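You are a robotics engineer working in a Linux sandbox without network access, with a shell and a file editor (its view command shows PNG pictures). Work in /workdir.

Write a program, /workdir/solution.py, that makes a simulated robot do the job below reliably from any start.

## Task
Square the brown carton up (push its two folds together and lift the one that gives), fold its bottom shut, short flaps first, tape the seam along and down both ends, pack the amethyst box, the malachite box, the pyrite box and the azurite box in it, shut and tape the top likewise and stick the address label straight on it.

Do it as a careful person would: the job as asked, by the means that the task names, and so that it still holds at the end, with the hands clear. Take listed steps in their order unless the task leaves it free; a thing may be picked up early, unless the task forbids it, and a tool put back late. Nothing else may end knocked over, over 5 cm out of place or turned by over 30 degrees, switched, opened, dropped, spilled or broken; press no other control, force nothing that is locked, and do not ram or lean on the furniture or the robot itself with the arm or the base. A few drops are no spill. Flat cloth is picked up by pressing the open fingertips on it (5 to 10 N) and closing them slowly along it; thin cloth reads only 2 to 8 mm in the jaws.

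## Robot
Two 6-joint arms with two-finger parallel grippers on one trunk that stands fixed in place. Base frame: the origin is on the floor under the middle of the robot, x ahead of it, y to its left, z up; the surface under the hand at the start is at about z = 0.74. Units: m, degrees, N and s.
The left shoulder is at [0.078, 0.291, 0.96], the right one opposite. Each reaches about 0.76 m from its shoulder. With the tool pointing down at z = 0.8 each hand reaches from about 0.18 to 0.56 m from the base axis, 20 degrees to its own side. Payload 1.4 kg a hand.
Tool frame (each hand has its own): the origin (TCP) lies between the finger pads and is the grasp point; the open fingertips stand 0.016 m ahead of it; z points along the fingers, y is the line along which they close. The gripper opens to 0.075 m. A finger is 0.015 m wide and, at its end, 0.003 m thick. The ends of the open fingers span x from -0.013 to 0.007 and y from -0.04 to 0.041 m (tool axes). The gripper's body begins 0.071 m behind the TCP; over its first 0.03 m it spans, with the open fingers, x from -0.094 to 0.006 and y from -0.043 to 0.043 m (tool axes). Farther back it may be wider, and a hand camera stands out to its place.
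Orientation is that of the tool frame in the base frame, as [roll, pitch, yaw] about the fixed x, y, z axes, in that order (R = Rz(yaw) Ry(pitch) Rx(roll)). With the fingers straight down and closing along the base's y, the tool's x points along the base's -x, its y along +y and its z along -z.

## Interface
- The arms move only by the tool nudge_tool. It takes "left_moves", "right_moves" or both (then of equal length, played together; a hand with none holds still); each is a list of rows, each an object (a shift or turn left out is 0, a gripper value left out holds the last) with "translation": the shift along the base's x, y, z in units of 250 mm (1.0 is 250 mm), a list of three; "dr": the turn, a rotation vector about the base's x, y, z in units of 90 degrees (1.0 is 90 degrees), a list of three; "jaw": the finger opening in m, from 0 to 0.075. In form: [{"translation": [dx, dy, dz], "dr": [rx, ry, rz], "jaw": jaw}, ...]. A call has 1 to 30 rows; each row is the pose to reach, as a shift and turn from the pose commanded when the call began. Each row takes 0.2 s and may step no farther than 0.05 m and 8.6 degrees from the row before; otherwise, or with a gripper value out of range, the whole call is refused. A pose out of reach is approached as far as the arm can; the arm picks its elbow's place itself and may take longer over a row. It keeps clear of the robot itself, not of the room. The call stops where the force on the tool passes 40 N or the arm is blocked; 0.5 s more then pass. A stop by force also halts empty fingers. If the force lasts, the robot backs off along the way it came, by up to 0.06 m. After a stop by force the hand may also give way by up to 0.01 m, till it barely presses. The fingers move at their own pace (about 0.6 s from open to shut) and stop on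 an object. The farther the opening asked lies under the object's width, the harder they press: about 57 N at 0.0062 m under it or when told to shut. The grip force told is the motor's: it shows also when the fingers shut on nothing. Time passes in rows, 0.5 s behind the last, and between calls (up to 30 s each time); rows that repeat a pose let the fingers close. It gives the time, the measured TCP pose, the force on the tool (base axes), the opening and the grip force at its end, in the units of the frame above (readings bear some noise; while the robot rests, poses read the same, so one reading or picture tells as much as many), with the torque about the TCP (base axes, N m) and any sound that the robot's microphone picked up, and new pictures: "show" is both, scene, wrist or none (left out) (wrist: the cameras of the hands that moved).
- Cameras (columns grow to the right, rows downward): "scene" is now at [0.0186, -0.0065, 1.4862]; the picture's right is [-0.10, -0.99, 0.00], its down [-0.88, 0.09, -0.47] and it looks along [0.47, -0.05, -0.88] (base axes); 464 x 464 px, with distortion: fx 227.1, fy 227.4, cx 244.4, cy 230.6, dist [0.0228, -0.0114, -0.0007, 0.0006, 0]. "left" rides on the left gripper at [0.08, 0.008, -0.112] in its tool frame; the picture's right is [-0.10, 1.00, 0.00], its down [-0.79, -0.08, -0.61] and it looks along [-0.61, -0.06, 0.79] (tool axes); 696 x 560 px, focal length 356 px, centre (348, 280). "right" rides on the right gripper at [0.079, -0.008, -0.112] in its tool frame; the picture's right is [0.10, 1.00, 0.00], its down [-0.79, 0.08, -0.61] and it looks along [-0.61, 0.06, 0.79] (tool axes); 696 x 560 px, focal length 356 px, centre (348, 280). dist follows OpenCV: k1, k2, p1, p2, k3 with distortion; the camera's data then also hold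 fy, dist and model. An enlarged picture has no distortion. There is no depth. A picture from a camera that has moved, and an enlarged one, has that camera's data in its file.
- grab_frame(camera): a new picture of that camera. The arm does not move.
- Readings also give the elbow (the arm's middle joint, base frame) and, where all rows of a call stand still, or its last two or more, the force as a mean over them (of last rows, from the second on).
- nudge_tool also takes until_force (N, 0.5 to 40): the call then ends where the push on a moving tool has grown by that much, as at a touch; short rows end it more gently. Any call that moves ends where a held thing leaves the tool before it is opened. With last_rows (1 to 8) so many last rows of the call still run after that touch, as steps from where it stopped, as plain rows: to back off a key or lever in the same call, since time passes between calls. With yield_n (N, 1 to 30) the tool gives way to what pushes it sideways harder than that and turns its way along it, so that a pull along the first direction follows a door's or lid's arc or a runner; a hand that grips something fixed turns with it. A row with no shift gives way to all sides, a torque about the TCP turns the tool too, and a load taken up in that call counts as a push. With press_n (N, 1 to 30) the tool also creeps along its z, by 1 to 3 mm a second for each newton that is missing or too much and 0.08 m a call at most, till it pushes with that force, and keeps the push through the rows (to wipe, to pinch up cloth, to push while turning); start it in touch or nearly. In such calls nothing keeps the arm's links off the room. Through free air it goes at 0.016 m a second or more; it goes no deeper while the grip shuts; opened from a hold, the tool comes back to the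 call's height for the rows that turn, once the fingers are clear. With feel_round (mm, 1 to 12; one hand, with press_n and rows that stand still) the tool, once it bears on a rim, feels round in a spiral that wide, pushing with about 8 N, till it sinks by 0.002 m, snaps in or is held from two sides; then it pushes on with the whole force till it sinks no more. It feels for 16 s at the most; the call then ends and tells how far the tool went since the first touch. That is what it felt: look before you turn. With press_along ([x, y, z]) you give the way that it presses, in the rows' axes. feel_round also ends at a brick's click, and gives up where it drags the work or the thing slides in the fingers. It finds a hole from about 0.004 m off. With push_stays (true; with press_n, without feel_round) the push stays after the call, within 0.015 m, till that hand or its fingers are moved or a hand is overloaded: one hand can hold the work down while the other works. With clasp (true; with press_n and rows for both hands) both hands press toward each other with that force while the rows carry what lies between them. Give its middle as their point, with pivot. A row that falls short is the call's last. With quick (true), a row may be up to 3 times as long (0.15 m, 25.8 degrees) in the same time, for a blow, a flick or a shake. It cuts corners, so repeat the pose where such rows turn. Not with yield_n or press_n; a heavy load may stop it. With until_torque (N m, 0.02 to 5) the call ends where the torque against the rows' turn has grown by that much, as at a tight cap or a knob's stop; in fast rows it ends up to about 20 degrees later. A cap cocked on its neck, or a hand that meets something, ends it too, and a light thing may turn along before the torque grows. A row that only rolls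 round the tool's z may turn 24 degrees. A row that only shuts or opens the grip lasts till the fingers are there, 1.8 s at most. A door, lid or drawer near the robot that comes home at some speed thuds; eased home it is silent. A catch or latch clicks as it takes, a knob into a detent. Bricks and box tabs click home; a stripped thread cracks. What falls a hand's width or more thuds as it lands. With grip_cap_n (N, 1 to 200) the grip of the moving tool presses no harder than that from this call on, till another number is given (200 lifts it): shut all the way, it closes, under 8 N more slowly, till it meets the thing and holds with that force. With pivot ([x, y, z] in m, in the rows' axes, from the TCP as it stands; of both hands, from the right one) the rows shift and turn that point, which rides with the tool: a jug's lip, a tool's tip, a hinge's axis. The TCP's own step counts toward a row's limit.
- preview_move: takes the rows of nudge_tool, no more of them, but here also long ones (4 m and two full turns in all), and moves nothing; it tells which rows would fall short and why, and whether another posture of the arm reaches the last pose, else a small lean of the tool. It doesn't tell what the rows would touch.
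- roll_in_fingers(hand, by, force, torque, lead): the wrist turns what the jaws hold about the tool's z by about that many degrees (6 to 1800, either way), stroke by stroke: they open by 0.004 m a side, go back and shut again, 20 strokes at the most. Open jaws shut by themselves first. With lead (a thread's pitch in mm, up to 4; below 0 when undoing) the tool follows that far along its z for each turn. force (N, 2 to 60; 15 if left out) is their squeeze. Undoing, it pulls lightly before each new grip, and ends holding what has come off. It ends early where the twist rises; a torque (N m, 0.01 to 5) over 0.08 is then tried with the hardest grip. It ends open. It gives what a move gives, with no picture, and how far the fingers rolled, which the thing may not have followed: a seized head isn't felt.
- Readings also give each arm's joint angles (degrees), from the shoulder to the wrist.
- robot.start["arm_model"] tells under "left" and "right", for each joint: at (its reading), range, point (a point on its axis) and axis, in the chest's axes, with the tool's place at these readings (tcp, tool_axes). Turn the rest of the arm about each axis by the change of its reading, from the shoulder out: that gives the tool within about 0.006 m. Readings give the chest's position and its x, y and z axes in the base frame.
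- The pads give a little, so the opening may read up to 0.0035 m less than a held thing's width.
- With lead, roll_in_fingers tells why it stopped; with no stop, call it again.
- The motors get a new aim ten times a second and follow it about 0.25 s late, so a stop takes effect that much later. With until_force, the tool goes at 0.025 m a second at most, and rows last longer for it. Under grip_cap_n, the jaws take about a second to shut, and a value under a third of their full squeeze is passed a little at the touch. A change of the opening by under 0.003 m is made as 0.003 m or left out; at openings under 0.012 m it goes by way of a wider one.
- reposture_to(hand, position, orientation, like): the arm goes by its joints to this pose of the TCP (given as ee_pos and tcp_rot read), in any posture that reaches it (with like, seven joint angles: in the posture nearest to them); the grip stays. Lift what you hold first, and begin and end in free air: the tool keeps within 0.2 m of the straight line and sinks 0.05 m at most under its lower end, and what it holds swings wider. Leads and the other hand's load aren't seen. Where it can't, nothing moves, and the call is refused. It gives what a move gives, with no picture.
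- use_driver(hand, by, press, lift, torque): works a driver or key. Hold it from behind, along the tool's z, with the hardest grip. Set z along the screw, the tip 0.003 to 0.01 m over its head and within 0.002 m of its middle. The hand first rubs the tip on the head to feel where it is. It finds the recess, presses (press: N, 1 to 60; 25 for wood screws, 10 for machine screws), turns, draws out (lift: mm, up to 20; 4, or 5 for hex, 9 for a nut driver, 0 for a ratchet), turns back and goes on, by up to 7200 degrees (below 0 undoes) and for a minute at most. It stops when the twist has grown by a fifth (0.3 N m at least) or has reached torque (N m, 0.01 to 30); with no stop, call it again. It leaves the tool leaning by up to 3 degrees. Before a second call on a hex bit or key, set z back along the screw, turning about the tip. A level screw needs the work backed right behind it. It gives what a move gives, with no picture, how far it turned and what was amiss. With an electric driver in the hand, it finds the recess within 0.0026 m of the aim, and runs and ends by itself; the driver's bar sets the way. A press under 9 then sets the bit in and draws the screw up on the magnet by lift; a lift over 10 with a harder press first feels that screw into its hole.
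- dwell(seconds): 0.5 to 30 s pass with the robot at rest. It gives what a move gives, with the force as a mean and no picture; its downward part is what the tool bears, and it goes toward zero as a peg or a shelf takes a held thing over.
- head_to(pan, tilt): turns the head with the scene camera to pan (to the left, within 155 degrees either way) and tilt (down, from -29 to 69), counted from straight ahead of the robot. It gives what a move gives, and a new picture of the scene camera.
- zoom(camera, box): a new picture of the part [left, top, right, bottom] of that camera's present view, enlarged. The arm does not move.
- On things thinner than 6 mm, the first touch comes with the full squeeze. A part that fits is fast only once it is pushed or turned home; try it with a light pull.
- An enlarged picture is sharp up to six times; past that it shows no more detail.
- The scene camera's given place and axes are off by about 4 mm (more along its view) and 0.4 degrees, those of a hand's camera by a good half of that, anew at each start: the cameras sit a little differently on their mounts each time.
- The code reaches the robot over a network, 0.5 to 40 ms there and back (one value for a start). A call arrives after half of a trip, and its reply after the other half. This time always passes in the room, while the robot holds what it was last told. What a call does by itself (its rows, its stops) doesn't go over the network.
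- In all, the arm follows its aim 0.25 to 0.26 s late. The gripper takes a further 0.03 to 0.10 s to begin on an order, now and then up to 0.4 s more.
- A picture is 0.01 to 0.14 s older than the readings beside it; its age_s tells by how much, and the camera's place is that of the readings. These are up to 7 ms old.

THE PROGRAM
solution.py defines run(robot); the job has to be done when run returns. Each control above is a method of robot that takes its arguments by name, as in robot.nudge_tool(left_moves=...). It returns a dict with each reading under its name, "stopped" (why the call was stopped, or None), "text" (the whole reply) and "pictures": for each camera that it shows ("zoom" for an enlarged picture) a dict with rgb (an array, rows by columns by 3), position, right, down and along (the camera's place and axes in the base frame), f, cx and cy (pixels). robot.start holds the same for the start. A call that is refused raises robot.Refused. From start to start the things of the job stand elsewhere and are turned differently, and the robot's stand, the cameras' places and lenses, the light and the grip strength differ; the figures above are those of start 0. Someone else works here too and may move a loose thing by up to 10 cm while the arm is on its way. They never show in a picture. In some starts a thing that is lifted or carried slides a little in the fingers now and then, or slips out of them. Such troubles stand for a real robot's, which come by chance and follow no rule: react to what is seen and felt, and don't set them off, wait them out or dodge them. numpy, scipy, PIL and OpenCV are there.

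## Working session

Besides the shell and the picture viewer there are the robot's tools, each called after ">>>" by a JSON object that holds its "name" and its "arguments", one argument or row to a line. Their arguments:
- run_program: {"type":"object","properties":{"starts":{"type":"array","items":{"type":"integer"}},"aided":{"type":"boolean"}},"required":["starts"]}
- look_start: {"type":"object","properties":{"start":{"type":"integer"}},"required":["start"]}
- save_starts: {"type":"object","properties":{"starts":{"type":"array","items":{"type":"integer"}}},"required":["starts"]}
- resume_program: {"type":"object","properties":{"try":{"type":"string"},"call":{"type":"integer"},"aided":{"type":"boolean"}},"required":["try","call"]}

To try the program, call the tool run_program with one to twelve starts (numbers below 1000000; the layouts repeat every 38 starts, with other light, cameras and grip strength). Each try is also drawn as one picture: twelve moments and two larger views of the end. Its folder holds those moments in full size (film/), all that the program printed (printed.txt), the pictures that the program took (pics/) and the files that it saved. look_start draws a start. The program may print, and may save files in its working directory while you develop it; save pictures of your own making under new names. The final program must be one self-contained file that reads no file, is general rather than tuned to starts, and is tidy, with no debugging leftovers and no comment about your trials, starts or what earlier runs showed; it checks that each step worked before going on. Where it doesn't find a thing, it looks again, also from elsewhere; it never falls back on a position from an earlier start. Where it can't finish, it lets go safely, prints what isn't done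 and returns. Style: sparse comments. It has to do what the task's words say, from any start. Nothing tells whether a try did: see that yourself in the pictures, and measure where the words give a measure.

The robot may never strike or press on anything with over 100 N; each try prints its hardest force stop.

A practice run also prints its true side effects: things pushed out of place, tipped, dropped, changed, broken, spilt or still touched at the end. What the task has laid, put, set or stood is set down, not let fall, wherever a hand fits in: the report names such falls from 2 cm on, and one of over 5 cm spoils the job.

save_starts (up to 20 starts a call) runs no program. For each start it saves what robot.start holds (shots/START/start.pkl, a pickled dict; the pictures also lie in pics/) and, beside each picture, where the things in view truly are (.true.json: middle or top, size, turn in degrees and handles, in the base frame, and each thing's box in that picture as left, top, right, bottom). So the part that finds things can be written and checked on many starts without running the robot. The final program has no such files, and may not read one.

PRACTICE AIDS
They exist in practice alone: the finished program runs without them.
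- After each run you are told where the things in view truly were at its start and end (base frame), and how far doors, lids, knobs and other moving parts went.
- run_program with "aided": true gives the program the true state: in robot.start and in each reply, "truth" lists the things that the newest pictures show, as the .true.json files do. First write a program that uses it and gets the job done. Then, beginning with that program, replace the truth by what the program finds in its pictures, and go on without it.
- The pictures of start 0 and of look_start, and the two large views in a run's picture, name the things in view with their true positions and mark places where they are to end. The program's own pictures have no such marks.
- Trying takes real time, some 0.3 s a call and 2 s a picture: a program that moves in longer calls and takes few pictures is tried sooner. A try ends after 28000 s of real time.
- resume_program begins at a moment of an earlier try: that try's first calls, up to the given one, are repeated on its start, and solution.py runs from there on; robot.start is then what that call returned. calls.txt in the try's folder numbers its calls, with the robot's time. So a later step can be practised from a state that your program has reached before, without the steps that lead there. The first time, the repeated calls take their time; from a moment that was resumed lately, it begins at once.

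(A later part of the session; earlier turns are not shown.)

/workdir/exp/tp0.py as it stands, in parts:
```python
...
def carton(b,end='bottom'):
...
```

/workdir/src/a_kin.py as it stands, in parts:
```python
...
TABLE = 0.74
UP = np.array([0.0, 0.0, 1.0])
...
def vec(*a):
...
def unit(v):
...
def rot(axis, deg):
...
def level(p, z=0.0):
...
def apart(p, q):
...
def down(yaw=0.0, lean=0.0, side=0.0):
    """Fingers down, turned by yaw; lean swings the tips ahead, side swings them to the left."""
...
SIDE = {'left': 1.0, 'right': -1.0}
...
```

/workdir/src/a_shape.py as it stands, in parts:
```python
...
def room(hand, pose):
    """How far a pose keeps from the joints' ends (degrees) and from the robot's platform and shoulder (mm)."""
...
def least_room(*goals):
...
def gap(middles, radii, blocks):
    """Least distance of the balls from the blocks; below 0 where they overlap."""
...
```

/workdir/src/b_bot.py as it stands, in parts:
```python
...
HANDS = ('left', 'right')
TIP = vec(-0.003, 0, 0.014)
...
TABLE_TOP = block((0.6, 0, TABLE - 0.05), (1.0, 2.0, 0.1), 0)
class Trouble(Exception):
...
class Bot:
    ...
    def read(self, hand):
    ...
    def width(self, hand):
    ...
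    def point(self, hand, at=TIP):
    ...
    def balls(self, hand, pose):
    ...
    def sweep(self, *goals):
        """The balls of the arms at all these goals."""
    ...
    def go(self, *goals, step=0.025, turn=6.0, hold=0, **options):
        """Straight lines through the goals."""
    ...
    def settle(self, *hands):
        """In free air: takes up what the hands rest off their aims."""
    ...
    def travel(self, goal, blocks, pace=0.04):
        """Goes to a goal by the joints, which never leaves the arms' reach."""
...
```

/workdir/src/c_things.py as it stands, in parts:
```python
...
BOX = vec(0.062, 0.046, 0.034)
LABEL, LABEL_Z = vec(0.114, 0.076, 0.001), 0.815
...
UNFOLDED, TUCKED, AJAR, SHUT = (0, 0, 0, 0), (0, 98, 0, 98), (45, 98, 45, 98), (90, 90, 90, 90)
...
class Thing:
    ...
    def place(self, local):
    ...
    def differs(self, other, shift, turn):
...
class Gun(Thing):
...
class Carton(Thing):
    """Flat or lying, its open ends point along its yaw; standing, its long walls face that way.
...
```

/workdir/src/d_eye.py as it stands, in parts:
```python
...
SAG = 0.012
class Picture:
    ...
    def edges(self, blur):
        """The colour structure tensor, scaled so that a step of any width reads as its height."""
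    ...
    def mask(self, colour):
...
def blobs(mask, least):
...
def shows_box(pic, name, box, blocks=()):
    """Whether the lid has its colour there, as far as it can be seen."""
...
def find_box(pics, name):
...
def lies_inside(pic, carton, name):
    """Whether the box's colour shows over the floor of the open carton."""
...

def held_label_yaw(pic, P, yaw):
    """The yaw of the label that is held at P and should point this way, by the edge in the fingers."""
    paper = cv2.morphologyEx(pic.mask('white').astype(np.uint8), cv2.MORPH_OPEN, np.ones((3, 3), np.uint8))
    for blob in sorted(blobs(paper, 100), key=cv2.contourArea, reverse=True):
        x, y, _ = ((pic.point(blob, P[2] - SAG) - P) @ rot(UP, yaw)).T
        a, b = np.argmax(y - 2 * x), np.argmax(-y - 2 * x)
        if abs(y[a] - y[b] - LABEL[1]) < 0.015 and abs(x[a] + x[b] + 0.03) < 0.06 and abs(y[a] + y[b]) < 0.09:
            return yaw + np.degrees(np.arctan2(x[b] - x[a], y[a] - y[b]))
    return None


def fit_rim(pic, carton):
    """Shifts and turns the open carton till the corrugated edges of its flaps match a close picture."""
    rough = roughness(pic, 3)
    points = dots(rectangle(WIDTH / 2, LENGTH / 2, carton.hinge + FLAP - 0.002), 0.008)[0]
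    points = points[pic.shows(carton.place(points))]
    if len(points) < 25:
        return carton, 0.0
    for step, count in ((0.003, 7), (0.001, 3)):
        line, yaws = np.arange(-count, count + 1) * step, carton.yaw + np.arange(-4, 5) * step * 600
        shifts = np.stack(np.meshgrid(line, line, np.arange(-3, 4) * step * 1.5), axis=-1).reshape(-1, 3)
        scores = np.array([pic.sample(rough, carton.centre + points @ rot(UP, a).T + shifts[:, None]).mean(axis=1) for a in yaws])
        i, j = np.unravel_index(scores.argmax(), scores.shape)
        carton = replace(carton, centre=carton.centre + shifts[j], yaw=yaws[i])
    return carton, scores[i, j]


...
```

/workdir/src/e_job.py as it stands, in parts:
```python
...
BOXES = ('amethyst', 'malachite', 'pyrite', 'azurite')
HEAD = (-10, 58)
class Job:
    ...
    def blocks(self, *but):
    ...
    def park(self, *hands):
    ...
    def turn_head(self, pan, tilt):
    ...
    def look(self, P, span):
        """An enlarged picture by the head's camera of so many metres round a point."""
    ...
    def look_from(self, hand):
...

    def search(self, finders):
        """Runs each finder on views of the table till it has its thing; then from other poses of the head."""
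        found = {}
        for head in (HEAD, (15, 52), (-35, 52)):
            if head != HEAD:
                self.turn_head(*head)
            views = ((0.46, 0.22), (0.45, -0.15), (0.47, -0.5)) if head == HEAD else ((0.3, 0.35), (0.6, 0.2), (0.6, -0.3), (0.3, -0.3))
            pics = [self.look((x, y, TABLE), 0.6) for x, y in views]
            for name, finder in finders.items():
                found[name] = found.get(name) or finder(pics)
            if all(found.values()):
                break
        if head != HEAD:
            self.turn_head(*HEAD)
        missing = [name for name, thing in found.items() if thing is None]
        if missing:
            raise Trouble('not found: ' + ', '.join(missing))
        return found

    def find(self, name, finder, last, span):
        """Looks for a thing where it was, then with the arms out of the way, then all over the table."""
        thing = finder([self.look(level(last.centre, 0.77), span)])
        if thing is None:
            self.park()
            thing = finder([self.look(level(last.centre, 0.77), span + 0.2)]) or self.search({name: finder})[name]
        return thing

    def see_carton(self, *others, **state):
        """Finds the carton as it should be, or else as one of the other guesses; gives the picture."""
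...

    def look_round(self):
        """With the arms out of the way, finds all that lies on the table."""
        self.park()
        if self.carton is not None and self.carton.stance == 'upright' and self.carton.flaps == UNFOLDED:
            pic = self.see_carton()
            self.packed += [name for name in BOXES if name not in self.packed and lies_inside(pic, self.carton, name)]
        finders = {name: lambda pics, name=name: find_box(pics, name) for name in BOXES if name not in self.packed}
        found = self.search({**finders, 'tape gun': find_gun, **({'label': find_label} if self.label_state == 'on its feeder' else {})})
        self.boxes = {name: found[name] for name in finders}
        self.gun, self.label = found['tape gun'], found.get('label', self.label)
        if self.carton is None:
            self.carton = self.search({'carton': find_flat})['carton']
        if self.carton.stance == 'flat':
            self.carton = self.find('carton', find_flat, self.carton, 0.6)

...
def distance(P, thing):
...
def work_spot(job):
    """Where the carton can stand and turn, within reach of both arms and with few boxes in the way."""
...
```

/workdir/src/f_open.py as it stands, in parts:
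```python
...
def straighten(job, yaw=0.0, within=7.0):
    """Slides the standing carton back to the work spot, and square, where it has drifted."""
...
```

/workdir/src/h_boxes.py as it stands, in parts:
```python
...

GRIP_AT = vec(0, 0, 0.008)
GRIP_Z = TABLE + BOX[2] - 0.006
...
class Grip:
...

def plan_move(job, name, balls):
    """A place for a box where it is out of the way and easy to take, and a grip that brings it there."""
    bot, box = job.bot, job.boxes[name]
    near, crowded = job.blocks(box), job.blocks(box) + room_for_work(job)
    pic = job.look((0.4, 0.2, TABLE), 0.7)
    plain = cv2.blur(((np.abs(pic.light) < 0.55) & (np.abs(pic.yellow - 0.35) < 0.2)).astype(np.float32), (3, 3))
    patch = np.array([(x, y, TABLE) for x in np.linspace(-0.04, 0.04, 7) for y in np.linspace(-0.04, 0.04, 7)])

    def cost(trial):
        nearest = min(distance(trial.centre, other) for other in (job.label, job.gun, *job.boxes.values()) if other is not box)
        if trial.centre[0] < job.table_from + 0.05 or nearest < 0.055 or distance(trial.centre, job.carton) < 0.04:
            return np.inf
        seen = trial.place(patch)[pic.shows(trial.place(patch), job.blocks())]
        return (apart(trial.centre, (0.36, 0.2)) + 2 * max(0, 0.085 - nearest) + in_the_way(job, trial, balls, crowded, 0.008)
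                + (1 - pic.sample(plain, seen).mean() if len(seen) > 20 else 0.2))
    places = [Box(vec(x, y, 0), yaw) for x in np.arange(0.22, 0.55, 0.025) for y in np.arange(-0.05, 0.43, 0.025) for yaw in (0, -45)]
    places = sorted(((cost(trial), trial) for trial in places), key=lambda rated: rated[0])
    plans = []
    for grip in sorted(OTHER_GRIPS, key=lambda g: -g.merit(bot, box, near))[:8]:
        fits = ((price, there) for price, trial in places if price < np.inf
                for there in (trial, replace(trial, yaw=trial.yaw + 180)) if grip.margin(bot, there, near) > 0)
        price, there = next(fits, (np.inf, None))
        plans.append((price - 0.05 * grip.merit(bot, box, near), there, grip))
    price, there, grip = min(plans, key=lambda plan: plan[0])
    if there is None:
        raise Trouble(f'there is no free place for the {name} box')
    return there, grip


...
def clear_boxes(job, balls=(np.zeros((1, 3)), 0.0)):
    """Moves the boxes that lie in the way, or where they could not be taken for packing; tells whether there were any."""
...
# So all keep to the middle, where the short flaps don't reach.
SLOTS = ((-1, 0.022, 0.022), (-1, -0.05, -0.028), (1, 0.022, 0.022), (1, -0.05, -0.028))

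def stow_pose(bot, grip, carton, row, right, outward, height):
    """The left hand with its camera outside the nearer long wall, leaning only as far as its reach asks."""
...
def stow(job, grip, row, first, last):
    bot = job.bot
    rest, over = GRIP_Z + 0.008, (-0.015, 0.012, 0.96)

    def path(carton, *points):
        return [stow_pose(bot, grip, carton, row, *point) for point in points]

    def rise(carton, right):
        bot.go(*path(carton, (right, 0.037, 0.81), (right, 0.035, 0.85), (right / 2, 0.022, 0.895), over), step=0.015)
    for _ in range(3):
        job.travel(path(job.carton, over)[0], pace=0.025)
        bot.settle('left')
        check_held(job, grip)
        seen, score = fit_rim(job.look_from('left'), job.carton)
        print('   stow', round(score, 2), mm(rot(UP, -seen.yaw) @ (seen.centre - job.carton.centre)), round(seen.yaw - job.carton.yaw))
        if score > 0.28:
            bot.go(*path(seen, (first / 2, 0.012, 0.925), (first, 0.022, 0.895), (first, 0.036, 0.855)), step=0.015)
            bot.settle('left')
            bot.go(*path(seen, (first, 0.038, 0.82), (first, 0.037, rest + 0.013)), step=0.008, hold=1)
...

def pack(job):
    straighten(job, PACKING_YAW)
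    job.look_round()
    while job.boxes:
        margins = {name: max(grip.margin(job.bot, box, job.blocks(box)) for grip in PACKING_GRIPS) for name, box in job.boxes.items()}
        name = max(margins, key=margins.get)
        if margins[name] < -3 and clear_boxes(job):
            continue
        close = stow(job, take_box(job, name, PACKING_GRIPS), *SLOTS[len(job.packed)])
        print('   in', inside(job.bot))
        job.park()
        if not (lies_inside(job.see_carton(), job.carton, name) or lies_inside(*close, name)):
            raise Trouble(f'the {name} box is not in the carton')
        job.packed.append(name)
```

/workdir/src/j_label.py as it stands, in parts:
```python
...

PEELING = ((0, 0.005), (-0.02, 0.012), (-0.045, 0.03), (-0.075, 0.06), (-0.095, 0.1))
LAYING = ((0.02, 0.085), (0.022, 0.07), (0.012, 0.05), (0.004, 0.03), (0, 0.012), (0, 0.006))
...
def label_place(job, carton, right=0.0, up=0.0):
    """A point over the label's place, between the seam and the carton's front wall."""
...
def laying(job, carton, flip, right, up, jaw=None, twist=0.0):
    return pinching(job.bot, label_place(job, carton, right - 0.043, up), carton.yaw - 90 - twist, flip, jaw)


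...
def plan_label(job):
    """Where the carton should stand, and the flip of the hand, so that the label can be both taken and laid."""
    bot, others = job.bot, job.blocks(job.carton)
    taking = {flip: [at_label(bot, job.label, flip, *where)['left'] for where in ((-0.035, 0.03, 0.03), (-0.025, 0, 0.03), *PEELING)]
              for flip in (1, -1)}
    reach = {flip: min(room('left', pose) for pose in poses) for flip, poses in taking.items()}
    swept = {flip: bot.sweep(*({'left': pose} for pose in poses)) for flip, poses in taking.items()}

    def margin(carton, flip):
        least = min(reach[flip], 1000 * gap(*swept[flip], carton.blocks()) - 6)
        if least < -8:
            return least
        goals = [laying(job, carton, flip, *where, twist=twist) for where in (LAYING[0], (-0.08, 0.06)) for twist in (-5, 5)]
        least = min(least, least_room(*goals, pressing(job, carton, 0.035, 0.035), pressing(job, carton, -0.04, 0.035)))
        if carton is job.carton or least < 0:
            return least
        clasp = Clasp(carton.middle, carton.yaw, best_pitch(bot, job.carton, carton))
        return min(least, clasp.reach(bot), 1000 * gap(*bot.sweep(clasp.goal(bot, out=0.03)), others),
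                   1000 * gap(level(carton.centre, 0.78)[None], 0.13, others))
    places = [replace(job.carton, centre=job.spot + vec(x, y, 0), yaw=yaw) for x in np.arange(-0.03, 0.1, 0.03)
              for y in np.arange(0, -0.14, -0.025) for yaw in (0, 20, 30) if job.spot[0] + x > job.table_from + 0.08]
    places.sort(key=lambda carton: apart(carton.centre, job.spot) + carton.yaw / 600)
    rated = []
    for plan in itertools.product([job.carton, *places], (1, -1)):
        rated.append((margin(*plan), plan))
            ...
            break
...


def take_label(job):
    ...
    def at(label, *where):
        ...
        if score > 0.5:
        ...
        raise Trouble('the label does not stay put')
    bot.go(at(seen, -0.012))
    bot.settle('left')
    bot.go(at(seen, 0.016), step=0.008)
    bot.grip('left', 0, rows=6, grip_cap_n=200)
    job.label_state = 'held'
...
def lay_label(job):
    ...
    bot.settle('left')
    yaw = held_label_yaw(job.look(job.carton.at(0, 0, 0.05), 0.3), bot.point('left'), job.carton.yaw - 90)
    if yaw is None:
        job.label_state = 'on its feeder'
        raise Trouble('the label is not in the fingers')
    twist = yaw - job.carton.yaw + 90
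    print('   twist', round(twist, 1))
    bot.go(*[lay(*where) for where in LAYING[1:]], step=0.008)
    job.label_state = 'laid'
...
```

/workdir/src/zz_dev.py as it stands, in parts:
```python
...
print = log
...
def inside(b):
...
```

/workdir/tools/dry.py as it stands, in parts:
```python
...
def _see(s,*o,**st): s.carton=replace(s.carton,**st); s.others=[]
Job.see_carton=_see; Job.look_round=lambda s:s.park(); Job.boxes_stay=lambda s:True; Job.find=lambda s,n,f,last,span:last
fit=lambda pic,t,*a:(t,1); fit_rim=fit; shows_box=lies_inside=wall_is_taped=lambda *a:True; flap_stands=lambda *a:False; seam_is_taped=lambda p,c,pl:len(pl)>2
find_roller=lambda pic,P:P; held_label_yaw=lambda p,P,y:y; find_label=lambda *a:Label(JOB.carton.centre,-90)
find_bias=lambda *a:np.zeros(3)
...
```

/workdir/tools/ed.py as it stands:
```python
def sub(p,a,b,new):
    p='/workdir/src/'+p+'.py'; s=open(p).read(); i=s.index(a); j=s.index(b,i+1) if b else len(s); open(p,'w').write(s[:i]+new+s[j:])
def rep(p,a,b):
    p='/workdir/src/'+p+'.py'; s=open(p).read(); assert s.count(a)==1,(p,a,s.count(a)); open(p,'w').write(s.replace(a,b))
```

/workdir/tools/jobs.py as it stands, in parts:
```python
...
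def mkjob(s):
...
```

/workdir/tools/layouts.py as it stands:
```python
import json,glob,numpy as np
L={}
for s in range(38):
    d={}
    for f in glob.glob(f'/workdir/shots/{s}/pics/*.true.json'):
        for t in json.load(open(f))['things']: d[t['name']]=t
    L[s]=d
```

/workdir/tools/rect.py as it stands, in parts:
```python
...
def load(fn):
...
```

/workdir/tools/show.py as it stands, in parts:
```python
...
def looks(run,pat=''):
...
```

```bash
cd /workdir && cat > /tmp/e.py <<'EOF'
exec(open('/workdir/tools/ed.py').read())
# ---- search
sub('e_job','    def search(self, finders):','    def find(self, name','''    def views(self):
        """Pictures of the table by the head's camera, then with the head turned, then by each hand from over the work."""
        yield [self.look((x, y, TABLE), 0.6) for x, y in ((0.46, 0.22), (0.45, -0.15), (0.47, -0.5))]
        pics = []
        for pan in (15, -35):
            self.turn_head(pan, 52)
            pics += [self.look((x, y, TABLE), 0.6) for x, y in ((0.3, 0.35), (0.6, 0.2), (0.6, -0.3), (0.3, -0.3))]
        self.turn_head(*HEAD)
        yield pics
        for hand, s in SIDE.items():
            pics = []
            for x, y, yaw, lean in ((0.4, 0.0, -40, -14), (0.52, 0.06, -75, -10), (0.5, 0.2, -10, -5)):
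                self.travel({hand: self.bot.pose(hand, vec(x, y * s - 0.03, 0.97), down(yaw * s, lean, 0), 0.075)})
                pics.append(self.look_from(hand))
            self.park(hand)
            yield pics

    def search(self, finders, may_miss=()):
        """Runs each finder on the views till it has its thing."""
        found = {}
        for pics in self.views():
            found.update({name: finder(pics) for name, finder in finders.items() if found.get(name) is None})
            missing = [name for name, thing in found.items() if thing is None and name not in may_miss]
            if not missing:
                return found
        raise Trouble('not found: ' + ', '.join(missing))

''')
sub('e_job','    def look_round(self):','''        self.gun, self.label = found''','''    def look_round(self):
        """With the arms out of the way, finds all that lies on the table, and which boxes are in the open carton."""
        self.park()
        is_open = self.carton is not None and self.carton.stance == 'upright' and self.carton.flaps == UNFOLDED
        pic = self.see_carton() if is_open else None
        may_miss = self.packed + [name for name in BOXES if is_open and lies_inside(pic, self.carton, name)]
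        finders = {name: functools.partial(find_box, name=name) for name in BOXES if is_open or name not in self.packed}
        found = self.search({**finders, 'tape gun': find_gun, **({'label': find_label} if self.label_state == 'on its feeder' else {})}, may_miss)
        self.boxes = {name: found[name] for name in finders
                      if found[name] is not None and not (is_open and distance(found[name].centre, self.carton) < 0)}
        self.packed = [name for name in BOXES if name not in self.boxes]
''')
rep('e_job','''        if self.carton is None:
            self.carton = self.search({'carton': find_flat})['carton']
        if self.carton.stance == 'flat':''','''        if self.carton is None:
            self.carton = self.search({'carton': find_flat})['carton']
        if self.carton.stance == 'flat':''')
# ---- boxes
sub('h_boxes','GRIP_AT = vec','def plan_move(','''GRIP_AT = vec(-0.006, 0, 0.008)
BOX_TOP = TABLE + BOX[2]
PACKING_YAW = 30


@dataclass(frozen=True)
class Grip:
    """A way to take a box; turn is counted from fingers that close across its width."""
    hand: str
    turn: float
    lean: float
    side: float = 0.0
    depth: float = 0.006

    @property
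    def span(self):
        return BOX[1] if self.turn % 180 == 0 else BOX[0]

    def pose(self, bot, box, back=0.0, jaw=None, force=None):
        R = down(box.yaw + self.turn, self.lean, self.side)
        return bot.pose(self.hand, box.place(UP * (BOX_TOP - self.depth)) - unit(R[:, 2] - UP) * back, R, jaw, GRIP_AT, force)

    def margin(self, bot, box, blocks):
        """Above 0 where the hand can reach the box so and keeps clear of the blocks."""
        goals = [{self.hand: self.pose(bot, box, back, min(self.span + 0.022, 0.075))} for back in (0, 0.055)]
        reach = least_room(*goals)
        return reach - 100 if reach < 0 else min(reach - 5, 1000 * gap(*bot.sweep(*goals), blocks) - 6)

    def merit(self, bot, box, blocks):
        return min(self.margin(bot, box, blocks), 4) - abs(self.lean) / 15 - abs(self.side) / 4 - (self.hand == 'right') - (self.span > 0.05)


PACKING_GRIPS = [Grip('left', turn, lean) for turn in (0, 180) for lean in (0, 8, -8)]
OTHER_GRIPS = [Grip(hand, turn, lean, side, 0.014 - abs(side) / 5000) for hand in HANDS for turn in (0, 180, 90, -90)
               for lean in (0, 15, -15, 30, -30, 42) for side in (0, 10, -10, 20, -20)]


def take_box(job, name, grips):
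    """Lifts a box, with the hand's own camera for the last of the way; gives the grip."""
    bot = job.bot
    for _ in range(4):
        box = job.boxes[name]
        grip = max(grips, key=lambda g: g.merit(bot, box, job.blocks(box)))
        hand, jaw = grip.hand, min(grip.span + 0.022, 0.075)
        if grip.margin(bot, box, job.blocks(box)) < -12:
            raise Trouble(f'the {name} box cannot be reached')
        job.park(*(h for h in HANDS if h != hand))
        job.travel({hand: grip.pose(bot, box, 0.055 + grip.depth - 0.006, jaw)})
        bot.settle(hand)
        pic = job.look_from(hand)
        seen, score = fit(pic, box, 0.022, 12, 0.012)
        if score > 0.55 and shows_box(pic, name, seen):
            break
        job.boxes[name] = find_box([pic], name)
        if job.boxes[name] is None or not box.differs(job.boxes[name], 0.01, 8):
            job.boxes[name] = box
            job.look_round()
        if name not in job.boxes:
            raise Trouble(f'the {name} box is gone from the table')
    else:
        raise Trouble(f'the {name} box does not stay put')
    print('   take', name, grip, round(score, 2), mm(seen.centre - box.centre))
    bot.go({hand: grip.pose(bot, seen, 0.022 + grip.depth, jaw)})
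    bot.settle(hand)
    bot.go({hand: grip.pose(bot, seen, 0, jaw)}, step=0.01)
    bot.settle(hand)
    if abs(bot.grip(hand, 0, rows=7, grip_cap_n=14) - grip.span) > 0.007:
        bot.grip(hand, jaw)
        raise Trouble(f'the {name} box is not in the fingers')
    R = grip.pose(bot, seen)[1]
    corners = np.array([(x, y, grip.depth - z) for x in (-0.02, 0.02) for y in (-0.011, 0.011) for z in (0.019, 0.009)])
    bot.load[hand] = (np.column_stack([corners @ rot(UP, seen.yaw).T @ R + GRIP_AT, np.full(8, 0.014)]),)
    del job.boxes[name]
    job.held_box = seen, grip
    bot.go({hand: grip.pose(bot, seen, 0.055)}, step=0.012)
    return grip


def check_held(job, grip):
    if abs(job.bot.width(grip.hand) - grip.span) > 0.007:
        job.bot.load[grip.hand] = ()
        raise Trouble('a box slipped from the fingers')


''')
rep('h_boxes','rest, over = GRIP_Z + 0.008,','rest, over = BOX_TOP - grip.depth + 0.008,')
rep('h_boxes','SLOTS = ((-1, 0.022, 0.022), (-1, -0.05, -0.028), (1, 0.022, 0.022), (1, -0.05, -0.028))','SLOTS = ((-1, 0.022, 0.022), (-1, -0.046, -0.028), (1, 0.022, 0.022), (1, -0.046, -0.028))')
sub('h_boxes','def pack(job):',None,'''def pack(job):
    straighten(job, PACKING_YAW)
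    job.look_round()
    for _ in range(10):
        if not job.boxes:
            return
        margins = {name: max(grip.margin(job.bot, box, job.blocks(box)) for grip in PACKING_GRIPS) for name, box in job.boxes.items()}
        name = max(margins, key=margins.get)
        if margins[name] < -3 and clear_boxes(job):
            continue
        close = stow(job, take_box(job, name, PACKING_GRIPS), *SLOTS[len(job.packed)])
        print('   in', inside(job.bot))
        if lies_inside(*close, name):
            job.packed.append(name)
        job.look_round()
    raise Trouble('a box does not stay in the carton')
''')
# ---- label
sub('d_eye','def held_label_yaw(','def fit_rim(','''def held_label_twist(pic, P, yaw):
    """How far the label that is held at P is turned from this yaw, by its edge in the fingers; None if there is none."""
    paper = cv2.morphologyEx(pic.mask('white').astype(np.uint8), cv2.MORPH_OPEN, np.ones((3, 3), np.uint8))
    for blob in sorted(blobs(paper, 100), key=cv2.contourArea, reverse=True):
        x, y, _ = ((pic.point(blob, P[2] - SAG) - P) @ rot(UP, yaw)).T
        a, b = np.argmax(y - 2 * x), np.argmax(-y - 2 * x)
        print('   blob', mm((x.mean(), y.mean(), np.ptp(x), np.ptp(y))), mm((x[a], y[a], x[b], y[b])))
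        if apart((x.mean(), y.mean()), (0.03, 0)) < 0.06 and min(np.ptp(x), np.ptp(y)) > 0.025:
            whole = abs(y[a] - y[b] - LABEL[1]) < 0.015 and abs(x[a] + x[b] + 0.03) < 0.06
            return np.degrees(np.arctan2(x[b] - x[a], y[a] - y[b])) * whole
    return None


''')
rep('j_label','''    yaw = held_label_yaw(job.look(job.carton.at(0, 0, 0.05), 0.3), bot.point('left'), job.carton.yaw - 90)
    if yaw is None:
        job.label_state = 'on its feeder'
        raise Trouble('the label is not in the fingers')
    twist = yaw - job.carton.yaw + 90
    print('   twist', round(twist, 1))
''','''    seen = held_label_twist(job.look(job.carton.at(0, 0, 0.05), 0.3), bot.point('left'), job.carton.yaw - 90)
    if seen is None:
        job.label_state = 'on its feeder'
        raise Trouble('the label is not in the fingers')
    # With the other flip the gripper hides a part of that edge.
    twist = np.clip(seen, -5, 5) * (job.label_flip > 0)
    print('   twist', round(seen, 1))
''')
rep('j_label','''    bot.go(at(seen, -0.012))
    bot.settle('left')
    bot.go(at(seen, 0.016), step=0.008)
''','''    bot.go(at(seen, -0.014, 0.01))
    bot.settle('left')
    bot.go(at(seen, 0.028, -0.019), step=0.008, hold=1)
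''')
rep('j_label','PEELING = ((0, 0.005),','PEELING = ((0.014, -0.004), (0, 0.005),')
rep('j_label','label_place(job, carton, right - 0.043, up)','label_place(job, carton, right - 0.037, up)')
rep('j_label','for where in ((-0.035, 0.03, 0.03), (-0.025, 0, 0.03), *PEELING)]','for where in ((-0.035, 0.03, 0.03), (-0.025, 0.005, 0.03), (0.028, -0.019, 0.03), *PEELING)]')
EOF
python3 /tmp/e.py; sed -i 's/held_label_yaw=lambda p,P,y:y/held_label_twist=lambda p,P,y:0/; s/Job.look_round=lambda s:s.park()/Job.look_round=lambda s:(s.park(),setattr(s,"packed",[n for n in BOXES if n not in s.boxes]))/' tools/dry.py; cat > /tmp/q.py <<'EOF'
import sys; sys.argv=sys.argv[:1]
exec(open('/workdir/tools/show.py').read())
exec(open('/workdir/tools/jobs.py').read())
def mm(v): return '[' + ' '.join(f'{x*1000:.0f}' for x in v) + ']'
ims=[]
for r in ('093_start2','093_start21','093_start33','093_start34','093_start5','093_start8','092_start21'):
    for d in looks(r,'lay_label')[:4]:
        if 'see_carton' in d['who']: continue
        R=Rotation.from_euler('xyz', d['now']['left_tcp_rot'], degrees=True).as_matrix(); P=vec(*d['now']['left_ee_pos'])+R@TIP-d['offset']['left']
        print(r,held_label_twist(d['pic'],P,d['things']['carton'].yaw-90))
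job=mkjob(0); bot=job.bot
for hand,s in SIDE.items():
    for x, y, yaw, lean in ((0.4, 0.0, -40, -14), (0.52, 0.06, -75, -10), (0.5, 0.2, -10, -5)):
        p=bot.pose(hand, vec(x, y * s - 0.03, 0.97), down(yaw * s, lean, 0), 0.075); cam=p[0]+p[1]@vec(0.08,0,-0.112); a=p[1]@vec(-0.61,0,0.79)
        print(hand,round(room(hand,p)),cam.round(2),(cam+a*(0.76-cam[2])/a[2]).round(2))
EOF
python3 /tmp/q.py
```

```text
   blob [25 -11 72 129] [-3 48 -6 -28]
093_start2 -2.224497090475904
   blob [-77 185 35 9] [-92 191 -93 184]
093_start21 None
   blob [26 -15 63 118] [1 44 -2 -31]
093_start21 -2.0609508820304967
   blob [32 -14 73 122] [-2 48 -4 -21]
093_start33 -2.3912757133672704
   blob [30 -14 67 120] [-3 47 2 -24]
093_start34 3.886830374992059
093_start5 None
093_start5 None
   blob [18 -11 69 125] [-10 49 -14 -26]
093_start8 -2.7706145013720143
   blob [26 -10 66 117] [-2 47 -4 -27]
092_start21 -1.8940569792863398
left -95 [0.36 0.   1.11] [ 0.48 -0.1   0.76]
left -118 [0.5  0.09 1.11] [ 0.55 -0.09  0.76]
left -53 [0.43 0.18 1.1 ] [0.65 0.14 0.76]
right -59 [ 0.36 -0.06  1.11] [0.48 0.04 0.76]
right -87 [ 0.5  -0.15  1.11] [0.55 0.03 0.76]
right -41 [ 0.43 -0.24  1.1 ] [ 0.65 -0.2   0.76]
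```

```bash
cd /workdir && cat > /tmp/e.py <<'EOF'
exec(open('/workdir/tools/ed.py').read())
sub('e_job','''        for hand, s in SIDE.items():
            pics = []''','    def search(','''        if self.spot is not None:
            for hidden in (self.carton.centre + vec(0.15, 0.05, 0), self.carton.centre + vec(0.15, -0.1, 0), self.carton.centre,
                           self.label.centre + vec(0.13, 0.03, 0)):
                hand, pose = self.vantage(level(hidden, 0.77))
                self.travel({hand: pose})
                pic = self.look_from(hand)
                self.park(hand)
                yield [pic]

    def vantage(self, P):
        """The hand and the pose from which its camera has the best view of a place."""
        blocks, rated = self.blocks() + [TABLE_TOP], []
        for hand, yaw, lean, side, far in itertools.product(HANDS, range(-120, 121, 20), (-15, 0, 15), (-40, -20, 0, 20, 40), (0.27, 0.33)):
            R = down(yaw, lean, side)
            eye = P - R @ vec(-0.61, 0, 0.79) * far
            pose = self.bot.pose(hand, eye, R, 0.075, vec(0.08, 0, -0.112))
            safe = min(room(hand, pose), 1000 * gap(*self.bot.balls(hand, pose), blocks) - 25, 6)
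            rated.append((safe + 100 * min(0.02, gap(np.linspace(P, eye, 12)[1:], 0, blocks)) + 10 * (eye[2] - P[2]) / far, hand, pose))
        return max(rated, key=lambda r: r[0])[1:]

''')
rep('e_job','then by each hand from over the work."""',"then by the hands' of what is hidden from it.\"\"\"")
EOF
python3 /tmp/e.py; cat > /tmp/q.py <<'EOF'
import sys; sys.argv=sys.argv[:1]
exec(open('/workdir/tools/vis.py').read())
exec(open('/workdir/tools/jobs.py').read())
EDGE=pickle.load(open('/workdir/tools/edges.pkl','rb'))
for s in (0,2,10,30):
    job=mkjob(s); job.table_from=EDGE[s]; job.gun=job.gun_home=Gun(vec(EDGE[s]+0.22,-0.45,0),10); job.spot=work_spot(job)
    for st in ('bottom up','upright'):
        job.carton=Carton(job.spot,0,st); c=job.carton.centre
        for P in (c+vec(0.15,0.05,0),c+vec(0.15,-0.1,0),c,job.label.centre+vec(0.13,0.03,0)):
            t=time.time(); P=level(P,0.77); h,p=job.vantage(P); eye=p[0]+p[1]@vec(0.08,0,-0.112)
            print(s,st,P.round(2),h,round(room(h,p)),round(1000*gap(*job.bot.balls(h,p),job.blocks())),eye.round(2),round(1000*gap(np.linspace(P, eye, 12)[1:], 0, job.blocks())),f'{time.time()-t:.1f}')
EOF
python3 /tmp/q.py
```

```text
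0 bottom up [ 0.49 -0.09  0.77] right 6 46 [ 0.6  -0.28  0.93] 35 0.5
0 bottom up [ 0.49 -0.24  0.77] right 12 54 [ 0.52 -0.44  1.03] 80 0.5
0 bottom up [ 0.34 -0.14  0.77] right -1 23 [ 0.09 -0.05  0.97] -48 0.5
0 bottom up [0.66 0.02 0.77] left 25 39 [0.57 0.19 0.96] 39 0.5
0 upright [ 0.49 -0.09  0.77] right 7 31 [0.47 0.04 1.07] 13 0.5
0 upright [ 0.49 -0.24  0.77] right 10 51 [ 0.51 -0.11  1.07] 79 0.5
0 upright [ 0.34 -0.14  0.77] right 27 36 [ 0.14 -0.14  1.03] -54 0.5
0 upright [0.66 0.02 0.77] left 25 39 [0.57 0.19 0.96] 39 0.5
2 bottom up [0.59 0.   0.77] left 33 43 [0.57 0.27 0.96] 72 0.5
2 bottom up [ 0.59 -0.15  0.77] right 25 34 [ 0.54 -0.36  1.01] 73 0.5
2 bottom up [ 0.44 -0.05  0.77] left 28 50 [0.16 0.02 0.92] -44 0.5
2 bottom up [0.8  0.26 0.77] left 21 75 [0.63 0.42 1.  ] 20 0.5
2 upright [0.59 0.   0.77] left 23 36 [0.56 0.16 1.06] 66 0.5
2 upright [ 0.59 -0.15  0.77] right 36 39 [ 0.51 -0.29  1.06] 63 0.5
2 upright [ 0.44 -0.05  0.77] left 8 36 [ 0.24 -0.05  1.03] -54 0.5
2 upright [0.8  0.26 0.77] left 21 75 [0.63 0.42 1.  ] 20 0.5
10 bottom up [ 0.54 -0.02  0.77] left 9 31 [0.41 0.21 0.97] 35 0.5
10 bottom up [ 0.54 -0.17  0.77] right 23 34 [ 0.49 -0.38  1.01] 73 0.5
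10 bottom up [ 0.39 -0.07  0.77] left 4 44 [ 0.1  -0.04  0.92] -44 0.5
10 bottom up [0.78 0.23 0.77] left 6 37 [0.69 0.4  0.96] 26 0.5
10 upright [ 0.54 -0.02  0.77] left 33 36 [0.51 0.14 1.06] 42 0.5
10 upright [ 0.54 -0.17  0.77] right 36 39 [ 0.46 -0.31  1.06] 63 0.5
10 upright [ 0.39 -0.07  0.77] left 11 36 [ 0.19 -0.07  1.03] -54 0.5
10 upright [0.78 0.23 0.77] left 6 37 [0.69 0.4  0.96] 26 0.5
30 bottom up [ 0.5  -0.06  0.77] left 14 33 [0.43 0.2  0.96] 14 0.5
30 bottom up [ 0.5  -0.21  0.77] right 10 54 [ 0.53 -0.41  1.03] 80 0.5
30 bottom up [ 0.35 -0.11  0.77] left 2 23 [ 0.1  -0.02  0.97] -48 0.5
30 bottom up [0.54 0.15 0.77] left 11 78 [0.6  0.24 1.02] 49 0.5
30 upright [ 0.5  -0.06  0.77] left 32 36 [0.47 0.1  1.06] 22 0.5
30 upright [ 0.5  -0.21  0.77] right 7 51 [ 0.52 -0.08  1.07] 79 0.5
30 upright [ 0.35 -0.11  0.77] left 8 36 [ 0.15 -0.11  1.03] -54 0.5
30 upright [0.54 0.15 0.77] left 11 78 [0.6  0.24 1.02] 49 0.5
```

```bash
cd /workdir && cat > /tmp/e.py <<'EOF'
exec(open('/workdir/tools/ed.py').read())
sub('e_job','''        if self.spot is not None:
            for hidden in''','    def vantage(','''        if self.spot is not None:
            behind = self.carton.centre + vec(0.15, 0.05, 0), self.carton.centre + vec(0.15, -0.1, 0), self.label.centre + vec(0.13, 0.03, 0)
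            inside = [stow_pose(self.bot, PACKING_GRIPS[0], self.carton, 1, *OVER_CARTON)] if self.carton.is_open else []
            for goal in inside + [self.vantage(level(P, 0.77)) for P in behind]:
                self.travel(goal)
                pics = [self.look_from(hand) for hand in goal]
                self.park(*goal)
                yield pics

''')
rep('e_job','''"""The hand and the pose from which its camera has the best view of a place."""''','''"""The goal from which a hand's camera has the best view of a place."""''')
rep('e_job',''' + 10 * (eye[2] - P[2]) / far, hand, pose))
        return max(rated, key=lambda r: r[0])[1:]''',''' + 10 * (eye[2] - P[2]) / far, {hand: pose}))
        return max(rated, key=lambda r: r[0])[1]''')
rep('e_job','''is_open = self.carton is not None and self.carton.stance == 'upright' and self.carton.flaps == UNFOLDED''','''is_open = self.carton is not None and self.carton.is_open''')
rep('c_things','''    @property
    def middle(self):''','''    @property
    def is_open(self):
        return self.stance == 'upright' and self.flaps == UNFOLDED

    @property
    def middle(self):''')
rep('h_boxes','''    rest, over = BOX_TOP - grip.depth + 0.008, (-0.015, 0.012, 0.96)
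''','''    rest = BOX_TOP - grip.depth + 0.008
''')
rep('h_boxes','''(right / 2, 0.022, 0.895), over), step''','''(right / 2, 0.022, 0.895), OVER_CARTON), step''')
rep('h_boxes','''path(job.carton, over)[0]''','''path(job.carton, OVER_CARTON)[0]''')
rep('h_boxes','''(1, -0.046, -0.028))
''','''(1, -0.046, -0.028))
OVER_CARTON = (-0.015, 0.012, 0.96)
''')
EOF
python3 /tmp/e.py; (python3 tools/dry.py 0 5 6 9 11 13 17 19 24 25 29 30 > /tmp/d1.txt 2>&1 &) ; python3 tools/dry.py 2 7 8 10 14 16 20 21 23 33 34 18 > /tmp/d2.txt 2>&1; sleep 20; cat /tmp/d1.txt /tmp/d2.txt
```

```text
0 edge 0.2 spot [ 0.35 -0.13] 17s
5 edge 0.25 spot [ 0.37 -0.11] 25s
6 edge 0.2 spot [ 0.37 -0.11] 26s
9 edge 0.2 spot [ 0.35 -0.13] 17s
11 edge 0.2 spot [ 0.37 -0.12] 27s
13 edge 0.2 spot [ 0.37 -0.11] 25s
17 edge 0.2 spot [ 0.37 -0.07] 26s
19 edge 0.2 spot [ 0.37 -0.1 ] 26s
24 edge 0.2 spot [ 0.37 -0.11] 34s
25 edge 0.2 spot [ 0.37 -0.07] 23s
29 edge 0.2 spot [ 0.35 -0.13] 26s
30 edge 0.2 spot [ 0.36 -0.11] 27s
2 edge 0.35 spot [ 0.43 -0.06] 26s
7 edge 0.25 spot [ 0.34 -0.14] 28s
8 edge 0.3 spot [ 0.39 -0.07] 26s
10 edge 0.3 spot [ 0.4  -0.08] 24s
14 edge 0.3 spot [ 0.4  -0.08] 25s
16 edge 0.2 spot [ 0.37 -0.08] 26s
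20 edge 0.25 spot [ 0.37 -0.09] 26s
21 edge 0.3 spot [ 0.39 -0.12] 25s
23 edge 0.2 spot [ 0.37 -0.07] 25s
33 edge 0.3 spot [ 0.39 -0.07] 23s
34 edge 0.35 spot [ 0.43 -0.06] 25s
18 edge 0.25 spot [ 0.37 -0.07] 27s
```

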